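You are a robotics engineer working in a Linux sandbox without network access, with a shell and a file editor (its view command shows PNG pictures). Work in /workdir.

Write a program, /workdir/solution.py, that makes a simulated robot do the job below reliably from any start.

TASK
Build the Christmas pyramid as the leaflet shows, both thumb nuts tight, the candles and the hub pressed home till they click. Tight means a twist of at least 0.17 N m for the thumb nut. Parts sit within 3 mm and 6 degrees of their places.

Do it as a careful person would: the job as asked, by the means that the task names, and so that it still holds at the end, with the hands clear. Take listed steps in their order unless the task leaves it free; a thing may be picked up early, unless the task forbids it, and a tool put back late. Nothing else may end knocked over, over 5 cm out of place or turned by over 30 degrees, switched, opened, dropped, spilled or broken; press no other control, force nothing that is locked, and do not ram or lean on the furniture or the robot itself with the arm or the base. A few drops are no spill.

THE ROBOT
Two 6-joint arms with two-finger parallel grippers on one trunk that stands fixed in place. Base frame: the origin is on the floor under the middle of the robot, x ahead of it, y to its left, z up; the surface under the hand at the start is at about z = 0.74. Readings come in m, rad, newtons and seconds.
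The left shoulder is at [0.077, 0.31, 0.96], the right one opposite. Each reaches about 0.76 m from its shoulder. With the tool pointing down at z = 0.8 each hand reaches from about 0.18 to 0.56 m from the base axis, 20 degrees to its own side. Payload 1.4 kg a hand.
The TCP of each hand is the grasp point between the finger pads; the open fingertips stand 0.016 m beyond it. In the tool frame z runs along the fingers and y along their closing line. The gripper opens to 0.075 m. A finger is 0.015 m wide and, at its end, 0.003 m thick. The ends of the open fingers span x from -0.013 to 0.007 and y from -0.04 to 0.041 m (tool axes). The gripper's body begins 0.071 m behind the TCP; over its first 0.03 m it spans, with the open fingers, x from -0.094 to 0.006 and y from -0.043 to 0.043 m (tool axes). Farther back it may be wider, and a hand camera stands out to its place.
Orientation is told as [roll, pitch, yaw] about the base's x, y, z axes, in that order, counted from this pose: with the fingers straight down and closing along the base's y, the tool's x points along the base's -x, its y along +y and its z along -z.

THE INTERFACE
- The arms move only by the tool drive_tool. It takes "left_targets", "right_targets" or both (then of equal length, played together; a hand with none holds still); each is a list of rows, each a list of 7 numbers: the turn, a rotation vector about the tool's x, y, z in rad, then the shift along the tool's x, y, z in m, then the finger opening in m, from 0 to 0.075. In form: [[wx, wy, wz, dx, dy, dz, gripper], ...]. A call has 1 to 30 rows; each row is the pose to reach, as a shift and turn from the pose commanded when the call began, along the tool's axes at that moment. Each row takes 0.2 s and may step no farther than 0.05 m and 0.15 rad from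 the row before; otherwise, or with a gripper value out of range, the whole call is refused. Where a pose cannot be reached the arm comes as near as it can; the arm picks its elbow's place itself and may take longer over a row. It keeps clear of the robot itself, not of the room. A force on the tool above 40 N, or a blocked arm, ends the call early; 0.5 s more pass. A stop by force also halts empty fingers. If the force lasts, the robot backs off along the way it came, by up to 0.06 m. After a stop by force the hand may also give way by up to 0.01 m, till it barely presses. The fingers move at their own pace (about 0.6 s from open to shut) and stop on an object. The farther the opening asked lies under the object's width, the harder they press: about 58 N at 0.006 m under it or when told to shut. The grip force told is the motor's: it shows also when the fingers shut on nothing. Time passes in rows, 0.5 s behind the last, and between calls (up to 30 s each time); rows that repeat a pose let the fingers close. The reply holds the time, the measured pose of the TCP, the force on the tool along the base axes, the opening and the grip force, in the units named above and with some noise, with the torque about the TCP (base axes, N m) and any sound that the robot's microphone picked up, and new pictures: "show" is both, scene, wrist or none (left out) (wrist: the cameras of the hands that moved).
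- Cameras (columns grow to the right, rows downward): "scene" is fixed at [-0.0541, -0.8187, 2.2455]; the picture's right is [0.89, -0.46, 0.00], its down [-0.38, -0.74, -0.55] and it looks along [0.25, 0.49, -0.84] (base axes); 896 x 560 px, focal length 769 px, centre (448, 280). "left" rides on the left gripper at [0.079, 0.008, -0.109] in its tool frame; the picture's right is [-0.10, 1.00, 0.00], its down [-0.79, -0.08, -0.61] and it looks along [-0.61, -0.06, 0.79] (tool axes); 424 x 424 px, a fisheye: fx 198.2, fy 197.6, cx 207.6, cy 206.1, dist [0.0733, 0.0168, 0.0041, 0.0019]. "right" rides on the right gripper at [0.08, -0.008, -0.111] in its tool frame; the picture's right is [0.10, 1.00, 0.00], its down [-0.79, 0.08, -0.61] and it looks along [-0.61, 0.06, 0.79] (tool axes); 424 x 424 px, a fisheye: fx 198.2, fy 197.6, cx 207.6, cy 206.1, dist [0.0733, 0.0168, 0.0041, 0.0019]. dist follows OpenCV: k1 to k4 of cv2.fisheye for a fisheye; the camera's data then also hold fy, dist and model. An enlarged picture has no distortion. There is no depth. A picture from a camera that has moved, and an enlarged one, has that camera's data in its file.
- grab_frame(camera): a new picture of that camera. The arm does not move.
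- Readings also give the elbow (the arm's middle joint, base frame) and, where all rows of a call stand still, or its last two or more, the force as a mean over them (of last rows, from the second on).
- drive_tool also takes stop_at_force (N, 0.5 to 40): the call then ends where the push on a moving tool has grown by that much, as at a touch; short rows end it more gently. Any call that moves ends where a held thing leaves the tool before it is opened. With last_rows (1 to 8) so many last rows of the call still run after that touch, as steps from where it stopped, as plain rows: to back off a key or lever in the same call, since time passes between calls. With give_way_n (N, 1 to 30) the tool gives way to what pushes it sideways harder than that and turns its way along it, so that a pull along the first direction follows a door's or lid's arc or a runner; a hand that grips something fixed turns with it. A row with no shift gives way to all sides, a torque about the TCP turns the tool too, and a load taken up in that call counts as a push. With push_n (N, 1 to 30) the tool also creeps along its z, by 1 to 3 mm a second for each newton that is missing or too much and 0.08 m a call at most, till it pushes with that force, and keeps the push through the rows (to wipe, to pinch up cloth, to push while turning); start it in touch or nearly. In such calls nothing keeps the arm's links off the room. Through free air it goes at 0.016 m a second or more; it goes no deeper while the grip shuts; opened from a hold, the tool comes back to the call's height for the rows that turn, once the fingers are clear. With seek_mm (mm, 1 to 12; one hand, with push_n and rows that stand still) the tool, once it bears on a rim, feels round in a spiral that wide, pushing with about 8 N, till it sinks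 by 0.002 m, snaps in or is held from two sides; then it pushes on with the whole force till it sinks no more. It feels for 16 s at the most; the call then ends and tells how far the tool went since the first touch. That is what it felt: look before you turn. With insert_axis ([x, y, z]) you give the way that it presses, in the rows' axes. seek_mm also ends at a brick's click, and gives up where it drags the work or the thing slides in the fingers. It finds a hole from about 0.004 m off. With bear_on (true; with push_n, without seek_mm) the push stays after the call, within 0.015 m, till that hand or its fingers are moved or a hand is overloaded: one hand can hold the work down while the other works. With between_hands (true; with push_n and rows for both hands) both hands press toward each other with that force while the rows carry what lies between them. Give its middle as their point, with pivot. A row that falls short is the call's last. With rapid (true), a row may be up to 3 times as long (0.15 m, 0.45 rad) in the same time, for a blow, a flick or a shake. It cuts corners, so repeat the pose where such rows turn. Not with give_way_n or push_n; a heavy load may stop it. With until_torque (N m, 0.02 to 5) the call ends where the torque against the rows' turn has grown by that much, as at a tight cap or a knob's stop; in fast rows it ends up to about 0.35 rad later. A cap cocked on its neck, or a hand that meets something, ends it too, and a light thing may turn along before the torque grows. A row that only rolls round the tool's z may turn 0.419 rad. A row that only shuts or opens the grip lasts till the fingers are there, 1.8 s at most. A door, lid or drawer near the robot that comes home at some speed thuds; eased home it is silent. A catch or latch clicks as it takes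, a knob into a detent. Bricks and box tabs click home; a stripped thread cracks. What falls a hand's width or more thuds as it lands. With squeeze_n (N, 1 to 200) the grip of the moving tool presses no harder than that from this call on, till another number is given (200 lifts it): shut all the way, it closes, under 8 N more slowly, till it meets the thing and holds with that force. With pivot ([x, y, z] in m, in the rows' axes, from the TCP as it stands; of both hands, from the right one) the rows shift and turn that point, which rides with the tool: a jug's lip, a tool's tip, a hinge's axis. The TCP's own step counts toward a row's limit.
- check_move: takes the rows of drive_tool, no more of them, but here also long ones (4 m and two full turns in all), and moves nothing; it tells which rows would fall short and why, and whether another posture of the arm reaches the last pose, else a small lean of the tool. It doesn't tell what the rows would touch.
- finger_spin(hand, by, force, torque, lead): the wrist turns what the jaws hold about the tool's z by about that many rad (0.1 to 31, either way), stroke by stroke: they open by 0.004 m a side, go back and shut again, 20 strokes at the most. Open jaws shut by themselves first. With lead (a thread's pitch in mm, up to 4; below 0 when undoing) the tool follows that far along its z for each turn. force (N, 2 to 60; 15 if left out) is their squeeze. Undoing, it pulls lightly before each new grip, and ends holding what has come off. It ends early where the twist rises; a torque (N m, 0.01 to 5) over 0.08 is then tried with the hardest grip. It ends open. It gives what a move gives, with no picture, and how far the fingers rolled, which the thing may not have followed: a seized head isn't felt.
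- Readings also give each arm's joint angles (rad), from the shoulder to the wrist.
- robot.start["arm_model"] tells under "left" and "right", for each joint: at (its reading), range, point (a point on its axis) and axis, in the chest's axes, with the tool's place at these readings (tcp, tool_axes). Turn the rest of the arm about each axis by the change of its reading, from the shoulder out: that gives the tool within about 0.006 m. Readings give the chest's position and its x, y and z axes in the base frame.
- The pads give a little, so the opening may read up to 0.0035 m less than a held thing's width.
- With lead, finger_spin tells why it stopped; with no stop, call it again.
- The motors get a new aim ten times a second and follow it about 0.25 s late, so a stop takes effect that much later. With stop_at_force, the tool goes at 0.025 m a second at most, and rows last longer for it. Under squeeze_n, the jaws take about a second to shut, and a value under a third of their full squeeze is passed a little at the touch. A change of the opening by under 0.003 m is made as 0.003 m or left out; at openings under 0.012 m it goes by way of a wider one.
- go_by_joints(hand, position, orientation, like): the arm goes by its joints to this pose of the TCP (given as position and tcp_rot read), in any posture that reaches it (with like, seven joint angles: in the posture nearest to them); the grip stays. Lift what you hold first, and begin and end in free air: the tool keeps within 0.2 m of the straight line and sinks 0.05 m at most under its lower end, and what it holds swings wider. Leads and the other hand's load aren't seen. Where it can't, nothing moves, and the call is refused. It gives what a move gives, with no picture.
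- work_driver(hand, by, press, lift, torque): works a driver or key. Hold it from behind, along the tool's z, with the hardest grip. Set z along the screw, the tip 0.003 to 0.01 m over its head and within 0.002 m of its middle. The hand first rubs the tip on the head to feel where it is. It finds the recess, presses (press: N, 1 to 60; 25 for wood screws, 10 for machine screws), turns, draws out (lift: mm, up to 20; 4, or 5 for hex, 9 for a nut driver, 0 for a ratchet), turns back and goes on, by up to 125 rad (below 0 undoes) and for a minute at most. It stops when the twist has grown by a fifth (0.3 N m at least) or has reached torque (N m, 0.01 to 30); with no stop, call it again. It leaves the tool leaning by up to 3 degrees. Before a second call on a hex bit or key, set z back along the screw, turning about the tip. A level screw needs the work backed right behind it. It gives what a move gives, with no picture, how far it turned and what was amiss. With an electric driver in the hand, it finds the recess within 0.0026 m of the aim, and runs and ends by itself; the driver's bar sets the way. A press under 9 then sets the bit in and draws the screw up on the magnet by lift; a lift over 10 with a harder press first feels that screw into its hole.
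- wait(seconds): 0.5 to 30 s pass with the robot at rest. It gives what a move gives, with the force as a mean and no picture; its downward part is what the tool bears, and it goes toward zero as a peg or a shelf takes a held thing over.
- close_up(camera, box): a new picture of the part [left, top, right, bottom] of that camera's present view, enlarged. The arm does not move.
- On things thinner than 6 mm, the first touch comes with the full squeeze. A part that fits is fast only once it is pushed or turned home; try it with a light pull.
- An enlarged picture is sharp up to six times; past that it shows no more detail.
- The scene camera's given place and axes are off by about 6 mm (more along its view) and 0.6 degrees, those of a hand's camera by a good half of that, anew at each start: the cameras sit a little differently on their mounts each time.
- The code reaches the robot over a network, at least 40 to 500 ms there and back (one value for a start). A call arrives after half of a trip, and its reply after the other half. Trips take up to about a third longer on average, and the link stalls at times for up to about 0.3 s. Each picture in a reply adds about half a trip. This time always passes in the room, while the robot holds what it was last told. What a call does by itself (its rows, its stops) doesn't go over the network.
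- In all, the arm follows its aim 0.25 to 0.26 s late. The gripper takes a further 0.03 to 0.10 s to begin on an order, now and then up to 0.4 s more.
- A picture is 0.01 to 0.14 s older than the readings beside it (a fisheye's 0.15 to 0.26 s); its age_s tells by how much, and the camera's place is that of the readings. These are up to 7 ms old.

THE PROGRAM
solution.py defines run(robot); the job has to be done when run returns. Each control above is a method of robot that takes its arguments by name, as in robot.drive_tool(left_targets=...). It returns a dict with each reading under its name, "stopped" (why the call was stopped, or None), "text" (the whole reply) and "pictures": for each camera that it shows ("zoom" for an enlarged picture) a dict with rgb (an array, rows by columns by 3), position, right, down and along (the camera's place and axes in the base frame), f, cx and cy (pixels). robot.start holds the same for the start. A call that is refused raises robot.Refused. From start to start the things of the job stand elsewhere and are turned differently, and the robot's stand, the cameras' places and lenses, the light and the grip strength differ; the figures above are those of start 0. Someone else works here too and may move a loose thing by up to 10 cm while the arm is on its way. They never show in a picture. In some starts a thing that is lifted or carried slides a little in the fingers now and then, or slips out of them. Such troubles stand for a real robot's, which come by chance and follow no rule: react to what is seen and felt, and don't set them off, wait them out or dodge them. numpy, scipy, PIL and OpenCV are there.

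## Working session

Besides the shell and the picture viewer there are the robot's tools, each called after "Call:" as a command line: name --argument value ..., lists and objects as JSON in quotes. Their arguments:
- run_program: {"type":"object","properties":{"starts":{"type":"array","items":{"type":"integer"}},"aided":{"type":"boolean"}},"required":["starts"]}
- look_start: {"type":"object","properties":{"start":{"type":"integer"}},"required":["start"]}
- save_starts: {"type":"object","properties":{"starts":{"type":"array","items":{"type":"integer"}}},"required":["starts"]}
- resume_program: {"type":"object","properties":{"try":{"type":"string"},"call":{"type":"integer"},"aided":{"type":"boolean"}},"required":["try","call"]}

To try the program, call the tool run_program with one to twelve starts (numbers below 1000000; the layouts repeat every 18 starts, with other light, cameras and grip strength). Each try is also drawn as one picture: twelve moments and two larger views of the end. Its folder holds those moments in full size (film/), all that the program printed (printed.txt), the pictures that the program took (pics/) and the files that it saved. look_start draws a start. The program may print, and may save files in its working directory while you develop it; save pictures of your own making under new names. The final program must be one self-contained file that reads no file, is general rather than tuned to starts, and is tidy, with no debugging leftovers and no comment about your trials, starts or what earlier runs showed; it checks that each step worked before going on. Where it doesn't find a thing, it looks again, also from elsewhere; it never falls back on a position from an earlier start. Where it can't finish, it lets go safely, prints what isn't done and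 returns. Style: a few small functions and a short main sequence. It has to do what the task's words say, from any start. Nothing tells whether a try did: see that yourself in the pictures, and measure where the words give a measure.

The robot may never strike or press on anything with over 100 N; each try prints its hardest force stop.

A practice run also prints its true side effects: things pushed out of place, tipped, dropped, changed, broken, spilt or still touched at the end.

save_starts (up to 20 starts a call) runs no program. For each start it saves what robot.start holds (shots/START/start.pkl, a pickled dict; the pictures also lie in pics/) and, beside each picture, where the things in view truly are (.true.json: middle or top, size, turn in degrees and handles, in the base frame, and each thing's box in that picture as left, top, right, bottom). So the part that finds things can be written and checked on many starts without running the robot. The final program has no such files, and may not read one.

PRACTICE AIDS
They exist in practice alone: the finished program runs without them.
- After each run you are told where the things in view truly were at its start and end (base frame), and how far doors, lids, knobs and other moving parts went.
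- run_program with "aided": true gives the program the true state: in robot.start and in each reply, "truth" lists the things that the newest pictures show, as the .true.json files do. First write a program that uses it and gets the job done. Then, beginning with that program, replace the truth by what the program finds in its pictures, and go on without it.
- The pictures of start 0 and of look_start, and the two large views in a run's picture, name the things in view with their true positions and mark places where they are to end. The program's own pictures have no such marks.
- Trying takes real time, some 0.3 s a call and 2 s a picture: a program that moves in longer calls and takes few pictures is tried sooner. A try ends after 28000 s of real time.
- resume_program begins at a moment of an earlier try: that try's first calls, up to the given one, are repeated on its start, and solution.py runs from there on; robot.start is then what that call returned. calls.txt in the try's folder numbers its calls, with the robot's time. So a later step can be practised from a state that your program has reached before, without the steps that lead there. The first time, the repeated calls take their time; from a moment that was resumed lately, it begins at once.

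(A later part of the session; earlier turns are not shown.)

View /tmp/m.png

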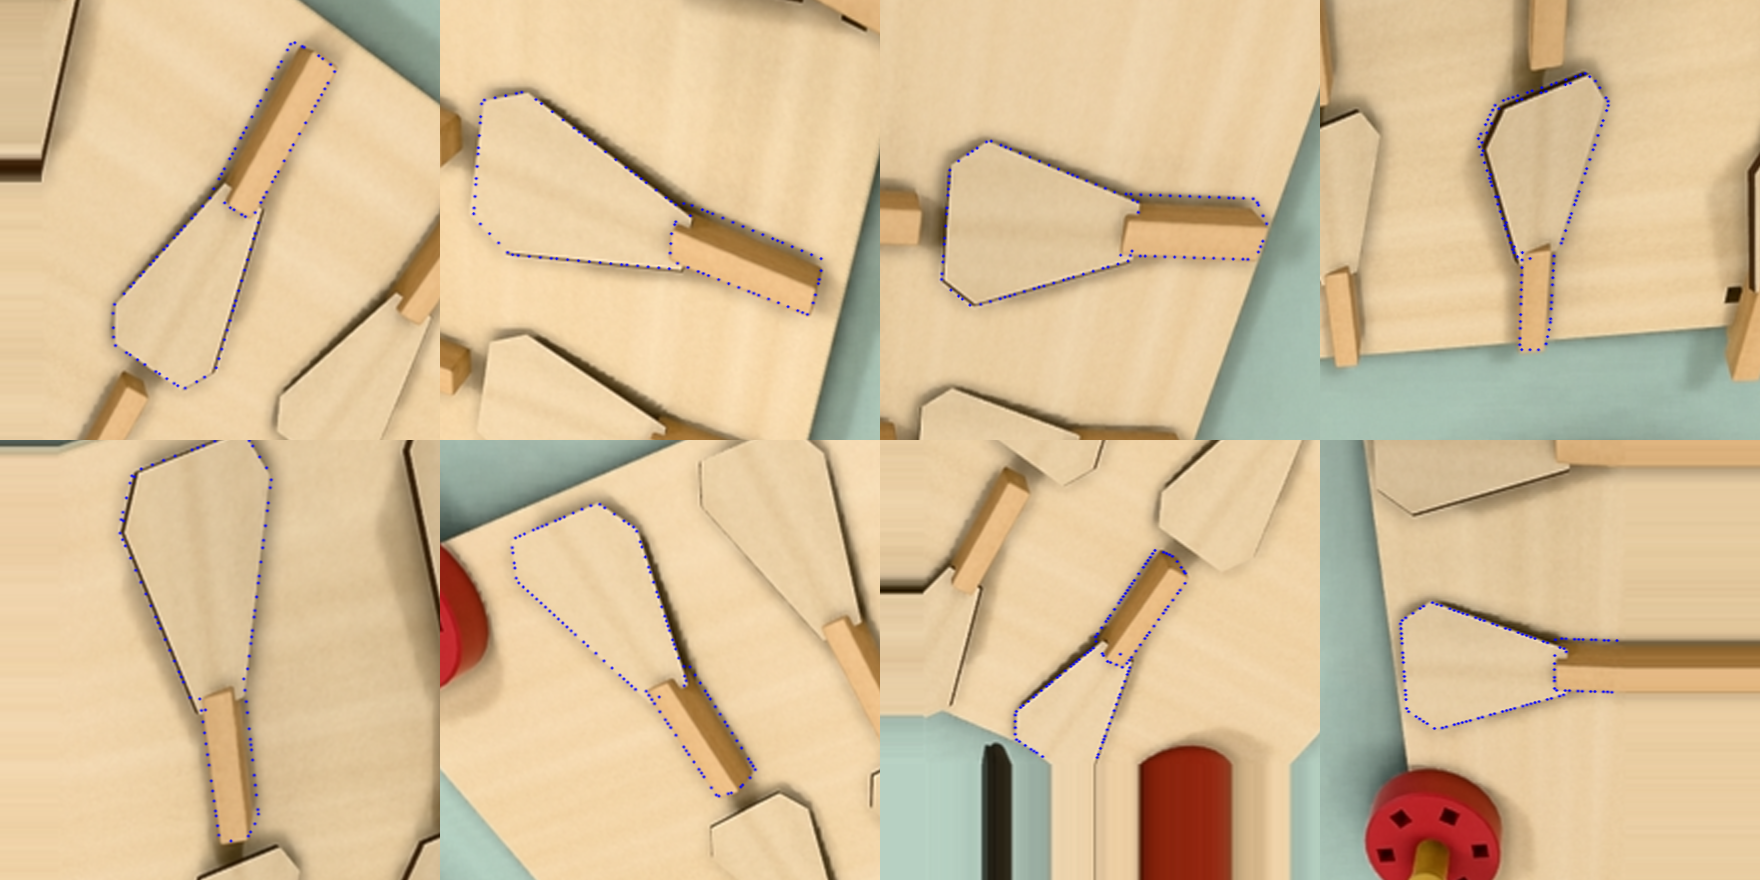

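```bash
cd /workdir/dev; wc -l p*.py; cat p01_maths.py p02_shapes.py p03_parts.py
```

```text
  100 p01_maths.py
  115 p02_shapes.py
   88 p03_parts.py
  112 p04_filter.py
  194 p05_vision.py
  266 p06_arm.py
  134 p07_world.py
  253 p08_finder.py
   97 p09_plan.py
  261 p10_work.py
   43 pshapes.py
 1663 total
"""Builds the Christmas pyramid with two arms and their hand cameras.

Every part has a small solid model. Its edges are matched to the pictures in one
Kalman filter, which also learns how far the soft arms are from their readings.
"""
import os
os.environ.setdefault('OPENBLAS_NUM_THREADS', '1')
from functools import cache, cached_property
from itertools import islice, product
import cv2
import numpy as np
from numpy import cos, degrees, pi, radians, sin
from numpy.linalg import inv, norm
from scipy.linalg import block_diag
from scipy.spatial import ConvexHull, cKDTree
from scipy.spatial.transform import Rotation

cv2.setNumThreads(1)
MM = 1e-3
X, Y, Z = np.eye(3)
TABLE = 0.74
BOARD_TOP = TABLE + 16 * MM
RANDOM = np.random.default_rng(0)


class Trouble(Exception):
    """A step did not work."""


# ---------------------------------------------------------------- poses

def unit(v):
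    v = np.asarray(v, float)
    return v / np.maximum(norm(v, axis=-1, keepdims=True), 1e-12)


def frame(rot=None, at=(0, 0, 0)):
    pose = np.eye(4)
    if rot is not None:
        pose[:3, :3] = rot
    pose[:3, 3] = at
    return pose


def rotation(vector):
    return cv2.Rodrigues(np.array(vector, float))[0]


def rotvec(pose):
    return Rotation.from_matrix(pose[:3, :3]).as_rotvec()


def twist_of(pose):
    return np.r_[rotvec(pose), pose[:3, 3]]


def turn(vector, about=(0, 0, 0)):
    rot = rotation(vector)
    return frame(rot, about - rot @ np.asarray(about, float))


def shift(vector):
    return frame(None, vector)


def apply(pose, points):
    return np.asarray(points, float) @ pose[:3, :3].T + pose[:3, 3]


def swing(a, b):
    """The smallest rotation vector that takes direction a to direction b."""
    axis = np.cross(a, b)
    angle = np.arctan2(norm(axis), np.dot(a, b))
    return unit(axis if norm(axis) > 1e-9 else np.cross(a, (0.6, 0.8, 0.1))) * angle


def angle_between(a, b):
    return np.arccos(np.clip(np.dot(unit(a), unit(b)), -1, 1))


def adjoint(pose):
    """Maps a small turn and shift in a frame's own axes to a twist about the origin."""
    rot, out = pose[:3, :3], np.zeros((6, 6))
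    out[:3, :3] = out[3:, 3:] = rot
    out[3:, :3] = np.cross(pose[:3, 3], rot.T).T
    return out


def blend(a, b, share):
    return frame(a[:3, :3] @ rotation(share * rotvec(inv(a) @ b)), a[:3, 3] + share * (b - a)[:3, 3])


def stride(a, b, length, angle):
    """How many steps of a given length and angle lie between two poses."""
    return max(norm((b - a)[:3, 3]) / length, norm(rotvec(inv(a) @ b)) / angle)


def spread(turns, shifts):
    """Six standard deviations, from degrees and millimetres."""
    return np.r_[radians(turns) * np.ones(3), MM * np.ones(3) * shifts]


# ---------------------------------------------------------------- shapes (sizes in mm)

# Mean and spread of each material's tone: log brightness, log red/green, log green/blue.
TONES = np.array([
    [-0.05, 0.00, 0.00, 0.30, 0.025, 0.025],   # table
    [0.05, 0.25, 0.155, 0.28, 0.025, 0.035],   # pine
    [-0.10, 0.335, 0.285, 0.28, 0.03, 0.05],   # beech
    [-1.10, 1.35, 0.05, 0.40, 0.35, 0.25],     # red
    [-0.50, 0.39, 0.95, 0.42, 0.06, 0.33],     # gold
    [-0.45, 0.19, 0.10, 0.42, 0.06, 0.10],     # steel
    [-0.05, 0.16, -0.02, 0.30, 0.03, 0.04],    # snow
    [-0.20, 0.24, 0.11, 0.28, 0.035, 0.06],    # wax
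    [-1.35, -0.60, 0.45, 0.35, 0.28, 0.17],    # fir
    [-0.70, 0.52, 0.52, 0.30, 0.07, 0.15],     # walnut
    [-1.40, 0.45, 0.35, 0.60, 0.45, 0.40],     # dark: burnt rims, holes
    [-1.60, 0.14, -0.03, 0.45, 0.12, 0.14],    # black
    [-0.15, 0.42, 0.70, 0.40, 0.10, 0.35],     # flame
    [0.00, 0.17, 0.01, 0.35, 0.035, 0.05]])    # paper
TABLETOP, PINE, BEECH, RED, GOLD, STEEL, SNOW, WAX, FIR, WALNUT, DARK, BLACK, FLAME, PAPER = range(14)


def circle(radius, z=0.0, at=(0, 0), sides=40):
    a = np.arange(sides) * 2 * pi / sides
    return np.c_[at[0] + radius * cos(a), at[1] + radius * sin(a), np.full(sides, z)]


def rectangle(x0, x1, y0, y1, z=0.0):
    return np.array([[x0, y0, z], [x1, y0, z], [x1, y1, z], [x0, y1, z]], float)


class Shape:
    """A solid made of convex slices, with points along its edges and over its faces."""

    def __init__(self, step=1.5, spacing=2.5):
        self.step, self.spacing, self.edges, self.slices, self.skin = step, spacing, [], [], []

    def edge(self, a, b, normals, material, crease=False, hole=False):
        count = int(norm(b - a) / self.step + 0.6) or 1
        if norm(b - a) > 1e-6:
            points = (a + np.outer((np.arange(count) + 0.5) / count, b - a)) * MM
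            facts = [*unit(b - a), *normals[0], *normals[1], material, crease, hole]
            self.edges.append(np.c_[points, np.tile(facts, (count, 1))])

    def cover(self, ring, other, normals, material):
        along, across = (np.linspace(0, 1, int(norm(d, axis=1).max() / self.spacing) + 2)[:, None, None]
                         for d in (np.roll(ring, -1, 0) - ring, other - ring))
        a, b = (r + along * (np.roll(r, -1, 0) - r) for r in (ring, other))
        points = (a + across[..., None] * (b - a)) * MM
        normals = np.broadcast_to(normals, points.shape).reshape(-1, 3)
        self.skin.append(np.c_[points.reshape(-1, 3), normals, np.full(len(normals), material)])

    def loft(self, rings, material, side=None, creases=()):
        """Joins rings that run anticlockwise, from the bottom up."""
        rings, side = np.array(rings, float), material if side is None else side
        after = np.roll(rings, -1, 1)
        walls = unit(np.cross(after[1:] - rings[:-1], rings[1:] - after[:-1]))
        up = unit(np.cross(rings[-1], after[-1]).sum(0))
        faces = [np.tile(-up, (len(rings[0]), 1)), *walls, np.tile(up, (len(rings[0]), 1))]
        for k, ring in enumerate(rings):
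            for i, corner in enumerate(ring):
                self.edge(corner, after[k, i], (faces[k][i], faces[k + 1][i]), side, k in creases)
                if k:
                    self.edge(rings[k - 1, i], corner, (faces[k][i - 1], faces[k][i]), side)
            if k and np.dot(ring[0] - rings[k - 1, 0], up) > 1e-6:
                normals = np.vstack([faces[k], up, -up])
                corners = np.vstack(rings[k - 1:k + 1]) * MM
                self.slices.append((np.c_[normals, (corners @ normals.T).max(0)], material, side))
                self.cover(rings[k - 1], ring, faces[k], side)
        for k in (0, -1):
            self.cover(rings[k], np.tile(rings[k].mean(0), (len(rings[k]), 1)), faces[k], material)
        return self

    def lathe(self, profile, material, at=(0, 0), sides=32, creases=()):
        return self.loft([circle(r, z, at, sides) for r, z in profile], material, creases=creases)

    def box(self, x0, x1, y0, y1, z0, z1, material, pose=np.eye(4)):
        return self.loft([apply(pose, rectangle(x0, x1, y0, y1, z)) for z in (z0, z1)], material)

    def hole(self, outline, normal, material):
        for a, b in zip(outline, np.roll(outline, 1, 0)):
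            self.edge(a, b, (normal, unit(outline.mean(0) - (a + b) / 2)), material, hole=True)
        return self

    def done(self):
        edges, skin = np.vstack(self.edges), np.vstack(self.skin)
        self.points, self.tangents, self.one, self.other = np.split(edges[:, :12], 4, axis=1)
        self.material, self.crease, self.is_hole = edges[:, 12].astype(int), *(edges[:, 13:].T > 0)
        most = max(len(s[0]) for s in self.slices)
        self.planes = np.array([np.vstack([p[:1]] * (most - len(p)) + [p]) for p, _, _ in self.slices], 'f4')
        self.paint = np.array([s[1:] for s in self.slices])
        self.middle = (skin[:, :3].min(0) + skin[:, :3].max(0)) / 2
        self.radius = norm(skin[:, :3] - self.middle, axis=1).max()
        cells = np.round(skin[:, :6] / ([self.spacing * MM] * 3 + [1.5] * 3))
        self.skin = skin[np.unique(cells, axis=0, return_index=True)[1]]
        self.cloud = self.skin[:, :3]
        return self

    def cast(self, origin, rays):
        """How far each unit ray goes till it meets the solid, and what it meets."""
        reach, material = np.full(len(rays), np.inf), np.zeros(len(rays), int)
        offset = self.middle - origin
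        near = np.flatnonzero(offset @ offset - np.maximum(rays @ offset, 0) ** 2 < self.radius ** 2)
        if len(near):
            normals = self.planes[..., :3]
            rate = np.tensordot(rays[near].astype('f4'), normals, (1, 2)) + np.float32(1e-9)
            crossing = (self.planes[..., 3] - normals @ origin.astype('f4')) / rate
            entries = np.where(rate < 0, crossing, np.float32(-9))
            entry = entries.max(2)
            entry[(entry > np.where(rate > 0, crossing, np.float32(9)).min(2)) | (entry < 0)] = np.inf
            first, rows = entry.argmin(1), np.arange(len(near))
            on_wall = entries[rows, first].argmax(1) < normals.shape[1] - 2
            reach[near], material[near] = entry[rows, first], self.paint[first, on_wall.astype(int)]
        return reach, material


def base_shape():
    shape = Shape().lathe([(77.65, 0), (77.7, 12.7), (75.6, 15.5)], BEECH, sides=48)
    shape.lathe([(12, 15.5), (11, 28)], GOLD).hole(circle(3.15, 28, sides=16), Z, GOLD)
    for at in (-62, 62):
        shape.lathe([(2.93, 15.5), (2.93, 122.1), (1.7, 124)], STEEL, (0, at), 24)
        shape.lathe([(8.5, 15.5), (11.05, 28.8)], GOLD, (at, 0)).hole(circle(6.15, 28.8, (at, 0), 24), Z, GOLD)
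    return shape


def turntable_shape():
    shape = Shape().lathe([(1.5, 0), (2.95, 1.9), (2.95, 132.1), (1.5, 134)], STEEL, sides=24)
    for at in circle(29, sides=3):
        shape.lathe([(11.1, 21.1), (5.1, 33.4), (8.55, 33.4), (2.8, 44.3), (6, 44.3), (0.5, 56.2)], FIR, at, 16)
    return shape.lathe([(43.6, 10.5), (43.6, 15)], SNOW, sides=48, creases=(1,))


def column_shape():
    half = [(9.2, -43), (9.9, -42.2), (9.9, -30), (7.8, -25.9), (9.4, -21), (7.4, -15.4)]
    shape = Shape().lathe(half + [(8.3, 0)] + [(r, -z) for r, z in half[::-1]], RED)
    return shape.hole(circle(3.6, 43, sides=16), Z, RED).hole(circle(3.6, -43, sides=16), -Z, RED)


def candle_shape():
    return Shape(1).lathe([(5.9, 0), (5.9, 50)], WAX).lathe([(1.6, 50), (3.25, 54.4), (0.6, 64)], FLAME)


def bar_shape():
    corners = np.array([(1, 1), (-1, 1), (-1, -1), (1, -1)]) * (69.7, 5.75)
    outline = np.vstack([circle(6.15, 0, at, 32)[np.arange(8 * k, 8 * k + 9) % 32] for k, at in enumerate(corners)])
    shape = Shape().loft([outline - 5 * Z, outline + 5 * Z], WALNUT)
    for x, face in product((-62, 0, 62), (-1, 1)):
        shape.hole(circle(3.7, 5 * face, (x, 0), 16), face * Z, WALNUT)
    return shape


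def nut_shape():
    shape = Shape(1, 2).lathe([(8, 0), (8.2, 3.2), (12.3, 7.2), (12.3, 18.8), (6, 25)], GOLD, creases=(0, 4))
    return shape.hole(circle(3, sides=16), -Z, GOLD)


def hub_shape():
    shape = Shape(1).lathe([(27, 0), (27, 16.3), (26, 17.4)], RED, sides=48)
    for k in range(6):
        shape.hole(apply(turn(Z * k * pi / 3), rectangle(15.9, 22.2, -3.15, 3.15, 17.4)), Z, RED)
    shape.lathe([(6.5, 17.4), (6.7, 35), (7.8, 40.4), (1, 49.5)], GOLD)
    return shape.hole(circle(3, sides=16), -Z, RED)


def vane_shape():
    shape = Shape(1.5, 2).box(-5, 36.8, -4.4, 4.4, 0, 16, BEECH)
    shape.loft([rectangle(-w, w, -w, w, z) for w, z in ((2, -11), (2.9, -10), (2.9, 0))], BEECH)
    blade = [(32.9, -7), (78.9, -20), (88.9, -14), (88.9, 14), (78.9, 20), (32.9, 7)]
    pitch = frame(rotation(X * pi / 6), 12 * Z)
    return shape.loft([apply(pitch, np.c_[blade, [z] * 6]) for z in (-1.5, 1.5)], PINE, DARK, creases=(0, 1))


def board_shape():
    return Shape(3, 4).box(-139.9, 139.9, -104.8, 104.8, 0, 16, PINE)


def leaflet_shape():
    shape = Shape(5, 7).box(0, 2, -213, 213, 0, 298, PAPER, turn(Y * radians(28)))
    return shape.box(0, 174, -213, 213, 0, 2, PAPER)


def finger_shape(side):
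    """A finger in the tool's axes, with its pad at y = 0."""
    levels = [(-63, -91, 10, 2.8, 22), (-51, -91, 9.8, 2.8, 21.5), (-44, -65, 9.3, 2.1, 19), (-34, -47, 8.7, 1.3, 15),
              (-18, -32, 7.7, 0, 9), (-2, -18, 6.9, 0, 5.2), (16, -5.5, 6, 0, 2.7)]
    return Shape(1, 4).loft([rectangle(x0, x1, *sorted((side * y0, side * y1)), z)
                             for z, x0, x1, y0, y1 in levels], BLACK)


def palm_shape(side):
    shape = Shape(9, 11).box(-98, 10, -43, 43, -89, -62, BLACK).box(-96, -76, -20, 20, -110, -89, BLACK)
    shape.lathe([(30, -200), (30, -89)], BLACK, (-44, 0), 16)
    return shape.box(-15, 76, 8 * side - 6, 8 * side + 6, -128, -116, BLACK)


def lens_shape(side):
    return Shape(9, 11).box(74, 100, 8 * side - 13, 8 * side + 13, -134, -108, BLACK)


SHAPES = {make.__name__[:-6]: make().done() for make in (
    base_shape, turntable_shape, column_shape, candle_shape, bar_shape, nut_shape, hub_shape, vane_shape,
    board_shape, leaflet_shape)}
```

```bash
cd /workdir/dev; cat p04_filter.py p05_vision.py
```

```text
# ---------------------------------------------------------------- the filter

class Belief:
    """The joint covariance of all bodies' small errors."""

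    def __init__(self):
        self.cov, self.bodies = np.zeros((0, 0)), []

    def add(self, body, doubt):
        self.cov = block_diag(self.cov, np.diag(np.square(doubt)))
        self.bodies.append(body)
        return slice(len(self.cov) - len(doubt), len(self.cov))

    def estimates(self):
        return [body.local for body in self.bodies]

    def step(self, estimates, change):
        for body, local in zip(self.bodies, estimates):
            body.local = body.stepped(local, change[body.slot])

    def absorb(self, estimates, link, information, pull):
        """Takes in a measurement of link @ errors that is given by its normal equations."""
        shared = self.cov @ link.T
        gain = shared @ inv(np.eye(len(link)) + information @ link @ shared)
        self.step(estimates, gain @ pull)
        self.cov -= gain @ information @ shared.T
        self.cov = (self.cov + self.cov.T) / 2


class Body:
    """Something with an uncertain pose in the frame of its parent, or of the room."""

    def __init__(self, belief, local, doubt, parent=None):
        self.belief, self.local, self.parent = belief, local, parent
        self.slot = belief.add(self, doubt)

    @property
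    def pose(self):
        return self.parent.pose @ self.local if self.parent else self.local

    def stepped(self, local, change):
        return local @ frame(rotation(change[:3]), change[3:])

    def twist(self):
        """How each error in the belief moves this body."""
        twist = self.parent.twist() if self.parent else np.zeros((6, len(self.belief.cov)))
        twist[:, self.slot] += adjoint(self.pose)
        return twist

    def link(self, other):
        """How each error moves this body against another one, in its own axes."""
        return adjoint(inv(self.pose)) @ (self.twist() - (other.twist() if other else 0))

    def loosen(self, doubt, about=None):
        axes = np.eye(6) if about is None else adjoint(inv(self.pose) @ about)
        self.belief.cov[self.slot, self.slot] += axes @ np.diag(np.square(doubt)) @ axes.T

    def fade(self, share):
        self.belief.cov[self.slot] *= share
        self.belief.cov[:, self.slot] *= share

    def put(self, local, doubt, parent=None):
        self.local, self.parent = local, parent
        self.fade(0)
        self.loosen(doubt)

    def attach(self, parent):
        change = np.eye(len(self.belief.cov))
        change[self.slot] = self.link(parent)
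        self.belief.cov = change @ self.belief.cov @ change.T
        self.local, self.parent = inv(parent.pose) @ self.pose if parent else self.pose, parent

    def tie(self, pose, doubt, other=None):
        """Takes in that the body is at this pose, as far as the doubt in its own axes allows."""
        weight = np.diag(doubt ** -2.0)
        self.belief.absorb(self.belief.estimates(), self.link(other), weight, weight @ twist_of(inv(self.pose) @ pose))


class Part(Body):
    def __init__(self, belief, kind, shape=None):
        super().__init__(belief, np.eye(4), np.zeros(6))
        self.kind, self.shape, self.known, self.fitted = kind, shape or SHAPES[kind], False, False

    @property
    def middle(self):
        return apply(self.pose, self.shape.middle)

    @property
    def cloud(self):
        return apply(self.pose, self.shape.cloud)

    def surrounds(self, point):
        offset = apply(inv(self.pose), point) - self.shape.middle
        return (np.abs(offset) < np.ptp(self.shape.cloud, axis=0) / 2 + 4 * MM).all()

    def unsettle(self, scale=1):
        """Allows for the ways in which the part may have moved unseen."""
        if self.kind in ('base', 'board', 'leaflet') and not self.parent:
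            self.loosen(scale * spread((0.1, 0.1, 5), (5, 5, 0.1)))
        elif self.fitted:
            self.loosen(spread((1, 1, 12 * scale if self.kind == 'turntable' else 1), (0.3, 0.3, 1)))
            self.parent.unsettle(scale)
        elif self.parent:
            self.loosen(scale * spread((2, 7, 2), (3, 0.7, 4)), self.parent.pose)
        else:
            self.loosen(scale * spread(5, (4, 4, 2)), shift(self.middle))

    @property
    def solid(self):
        return self.shape, self.pose


# ---------------------------------------------------------------- pictures

def tone_of(rgb):
    red, green, blue = np.moveaxis(np.log(rgb + np.float32(8)), -1, 0)
    return np.stack([(red + green + blue) / 3, red - green, green - blue], -1)


def table_tone(rgb):
    """The tone of the green table top, against which all other tones are told."""
    tone = tone_of(cv2.blur(rgb, (5, 5)).astype('f4'))
    bright = tone[tone[..., 0] > 4.6]
    green = bright[bright[:, 1] < np.percentile(bright[:, 1], 5) + 0.045]
    return np.r_[5.14, np.median(green[:, 1:], axis=0)].astype('f4')


def likeness(tone, material):
    mean, width = TONES[material, :3], TONES[material, 3:] + (0, 0.02, 0.03)
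    return (1 + np.square((tone - mean) / width).sum(-1) / 8) ** -2


class View:
    """One picture with its lens; the camera is a body whose pose the filter keeps."""

    def __init__(self, picture, camera=None, white=0):
        self.camera, self.white, self.rgb = camera, white, picture['rgb']
        self.focal = np.array([picture['f'], picture.get('fy', picture['f'])], 'f4')
        self.centre = np.array([picture['cx'], picture['cy']], 'f4') - 0.5
        self.size = np.array(self.rgb.shape[1::-1])
        self.bend = np.array(picture['dist'], 'f4') if picture.get('model') == 'fisheye' else None
        self.smooth = cv2.GaussianBlur(self.rgb.astype('f4'), (0, 0), 0.7)
        self.free = np.pad(np.ones(self.size[::-1] - 8, bool), 4)
        if self.bend is not None:
            self.free &= norm(self.pixels() - self.centre, axis=-1) < 225

    @cached_property
    def likenesses(self):
        """How much each pixel, at half the size, looks like each material."""
        tone = tone_of(cv2.resize(self.smooth, None, fx=0.5, fy=0.5, interpolation=cv2.INTER_AREA)) - self.white
        return np.array([likeness(tone, material) for material in range(len(TONES))], 'f2')

    def pixels(self):
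        return np.indices(self.size).T

    def warp(self, theta):
        return theta * (1 + np.polyval(self.bend[::-1], theta ** 2) * theta ** 2)

    def project(self, local):
        if self.bend is None:
            return self.centre + self.focal * local[..., :2] / np.maximum(local[..., 2:], 1e-3)
        off = np.hypot(local[..., :1], local[..., 1:2]) + 1e-12
        return self.centre + self.focal * local[..., :2] / off * self.warp(np.arctan2(off, local[..., 2:]))

    def rays(self, pixels):
        flat = (pixels - self.centre) / self.focal
        if self.bend is None:
            return unit(np.c_[flat, np.ones(len(flat))])
        table = np.linspace(0, 1.6, 800)
        theta = np.interp(norm(flat, axis=1), self.warp(table), table)[:, None]
        return np.c_[unit(flat) * sin(theta), cos(theta)]

    def index(self, pixels):
        column, row = np.moveaxis(np.clip(pixels + 0.5, 0, self.size[0] - 1).astype(int), -1, 0)
        return row, column

    def holds(self, pixels):
        return self.free[self.index(pixels)]

    def colours(self, pixels):
        return cv2.remap(self.smooth, pixels.astype('f4'), None, cv2.INTER_LINEAR, borderMode=cv2.BORDER_REPLICATE)


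def cast(solids, origin, rays):
    """Distance, material and number of the first solid along each ray; the table is number -1."""
    reach = np.where(rays[:, 2] < -0.02, (TABLE - origin[2]) / np.minimum(rays[:, 2], -0.02), 9.0)
    material, number = np.full(len(rays), TABLETOP), np.full(len(rays), -1)
    for k, (shape, pose) in enumerate(solids):
        found, paint = shape.cast(pose[:3, :3].T @ (origin - pose[:3, 3]), rays @ pose[:3, :3])
        nearer = found < reach
        reach[nearer], material[nearer], number[nearer] = found[nearer], paint[nearer], k
    return reach, material, number


class Outline:
    """The edge points of one solid that a view should show, with their normals in the picture."""

    def __init__(self, view, shape, pose, solids):
        self.view, eye = view, view.camera.pose
        local = inv(eye) @ pose
        sight = unit(apply(inv(local), (0, 0, 0)) - shape.points)
        one, other = (np.einsum('ij,ij->i', normal, sight) for normal in (shape.one, shape.other))
        rim = (one * other < 0) & ~shape.is_hole
        keep = np.flatnonzero(rim | (np.where(shape.is_hole, one, np.minimum(one, other) * shape.crease) > 0.15))
        points = apply(local, shape.points[keep])
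        pixels = view.project(points)
        seen = np.flatnonzero(view.holds(pixels) & (points[:, 2] > 0.02))
        gap = np.clip(np.ptp(pixels[seen], axis=0).max() / 35, 2, 8) if len(seen) else 1
        seen = seen[np.unique(np.round(pixels[seen] / gap) @ (1, 4096), return_index=True)[1]]
        keep, points, pixels = keep[seen], points[seen], pixels[seen]
        hole = shape.is_hole[keep]
        slope = np.stack([view.project(points + 1e-5 * axis) - pixels for axis in local[:3, :3].T], -1) / 1e-5
        along = np.einsum('nij,nj->ni', slope, shape.tangents[keep])
        normal = unit(along[:, ::-1] * (1, -1))
        gain = np.einsum('ni,nij->nj', normal, slope)
        outward = shape.other[keep] + shape.one[keep] * ~hole[:, None]
        sign = np.where(np.einsum('nj,nj->n', gain, outward) < 0, -1, 1)[:, None]
        normal, gain, scale = normal * sign, gain * sign, norm(gain, axis=1)
        reach, behind, number = cast(solids, eye[:3, 3], view.rays(pixels + 1.5 * normal) @ eye[:3, :3].T)
        depth, paint = shape.cast(apply(inv(local), (0, 0, 0)), view.rays(pixels - 1.5 * normal) @ local[:3, :3])
        inside = np.where(np.isfinite(depth) & ~hole, paint, shape.material[keep])
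        slack = 0.5 * MM + np.where(rim[keep], 1.5, 7) / scale
        ok = ((reach > norm(points, axis=1) - slack) | (number < 0)) & (norm(along, axis=1) > 0.25 * scale)
        self.index, self.pixels, self.normal, self.scale = keep[ok], pixels[ok], normal[ok], scale[ok]
        self.inside, self.outside = inside[ok], np.where(hole, DARK, behind)[ok]
        self.rows = np.c_[np.cross(shape.points[self.index], gain[ok]), gain[ok]]
        self.sight = apply(inv(local), (0, 0, 0)) - shape.middle

    def edges(self, reach):
        """Where edges cross each normal within reach, in pixels, and how well they suit the outline."""
        steps, side = np.arange(-reach - 2, reach + 3), self.normal[:, None, ::-1] * (1, -1)
        line = self.pixels[:, None] + steps[:, None] * self.normal[:, None]
        rgb = sum(self.view.colours(line + k * side) for k in (-1.2, 0, 1.2)) / 3
        tone = tone_of(rgb) - self.view.white
        rise = norm(rgb[:, 2:] - rgb[:, :-2], axis=-1)
        before, here, after = rise[:, :-2], rise[:, 1:-1], rise[:, 2:]
        peak = (here >= after) & (here > before)
        place = steps[2:-2] + peak * 0.5 * (before - after) / np.minimum(before - 2 * here + after, -1e-6)
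        jump = norm((tone[:, 3:-1] - tone[:, 1:-3]) * (0.45, 1, 1), axis=-1)
        inside, outside = likeness(tone[:, :-4], self.inside[:, None]), likeness(tone[:, 4:], self.outside[:, None])
        return place, peak * np.clip((jump - 0.012) / 0.1, 0, 1) * (0.08 + inside) * (0.25 + 0.75 * outside)


def best_step(rows, strength, mean, cov, blur):
    """Samples the motions that the belief allows for the one that puts most points on edges."""
    values, vectors = np.linalg.eigh(cov)
    root = vectors * np.sqrt(np.maximum(values, 0))
    moves, reach = (rows @ root).astype('f4'), strength.shape[1] // 2
    starts = (rows @ mean + reach + 0.5).astype('f4')
    centre, width, lines = np.zeros(len(mean)), np.eye(len(mean)), np.arange(len(rows)) * (2 * reach + 1)
    for sigma in np.geomspace(max(blur, 1.3), 1.3, 5):
        near = cv2.GaussianBlur(strength.astype('f4'), (0, 1), sigma, borderType=cv2.BORDER_CONSTANT)
        merit = np.log(0.06 + near * (2.5 * sigma)).ravel() * min(1, 60 / len(rows))
        tries = centre + RANDOM.standard_normal((500, len(mean))) @ width.T
        places = np.clip(starts + tries.astype('f4') @ moves.T, 0, 2 * reach).astype(int)
        score = merit[lines + places].sum(1) - 0.5 * np.square(tries).sum(1)
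        best = tries[np.argsort(-score)[:25]]
        centre = (best.mean(0) + best[0]) / 2
        width = np.linalg.cholesky(0.85 * np.cov(best.T) + 0.15 * width @ width.T + 1e-9 * np.eye(len(mean)))
    return mean + root @ best[0]


class Fit:
    """The change of the estimates that lays a part's outline on the edges in a view."""

    def __init__(self, world, part, view):
        self.belief, self.part, self.before = world.belief, part, world.belief.estimates()
        self.change, self.expected = np.zeros(len(self.belief.cov)), 0
        for stage in range(5):
            self.outline, self.share, self.count = Outline(view, part.shape, part.pose, world.solids()), 0.0, 0
            self.expected = self.expected or len(self.outline.rows)
            if len(self.outline.rows) < 10 or self.improve(0.4 ** stage) < 0.7 + 0.3 * stage:
                break
        self.belief.step(self.before, 0 * self.change)

    def improve(self, trust):
        outline, rows = self.outline, self.outline.rows
        self.link = self.part.link(outline.view.camera)
        shared = self.belief.cov @ self.link.T
        cov, mean = self.link @ shared, -self.link @ self.change
        doubt = trust * np.sqrt(np.mean(np.sum(rows @ cov * rows, axis=1)))
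        place, strength = outline.edges(int(np.clip(4 * doubt, 5, 70)))
        step = best_step(rows, strength, mean * (trust == 1), cov * trust ** 2, doubt / 2) if doubt > 1.2 else 0 * mean
        noise = (0.5 ** 2 + (0.08 * MM * outline.scale) ** 2) * max(1, len(rows) / 30)
        for sigma in (2.2, 1.6, 1.2, 1.0, 1.0):
            match = strength * np.exp(-0.5 * np.square((place - (rows @ step)[:, None]) / sigma))
            total = match.sum(1)
            weight, offset = total / (total + 0.03), (match * place).sum(1) / (total + 1e-9)
            self.information = rows.T * (weight / noise) @ rows
            self.pull = rows.T @ (weight / noise * offset) - self.information @ mean
            gain = np.linalg.solve(np.eye(6) + self.information @ cov, self.pull)
            step = mean + cov @ gain
        self.change = shared @ gain
        self.belief.step(self.before, self.change)
        plain = np.where(outline.inside == outline.outside, 0.3, 1)
        self.share, self.count = np.average(total / (total + 0.06), weights=plain), len(rows)
        self.surprise = np.sqrt(max(gain @ cov @ gain, 0))  #DEV
        return np.sqrt(np.mean(np.square(rows @ step)))

    def keep(self):
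        """The models' sizes are not exact, so the distance from the camera counts for less."""
        depth = np.r_[0, 0, 0, self.outline.sight * 0.13 * MM / self.part.shape.radius]
        soften = inv(np.eye(6) + self.information @ (np.diag(spread(0.08, 0.08) ** 2) + np.outer(depth, depth)))
        self.belief.absorb(self.before, self.link, soften @ self.information, soften @ self.pull)
```

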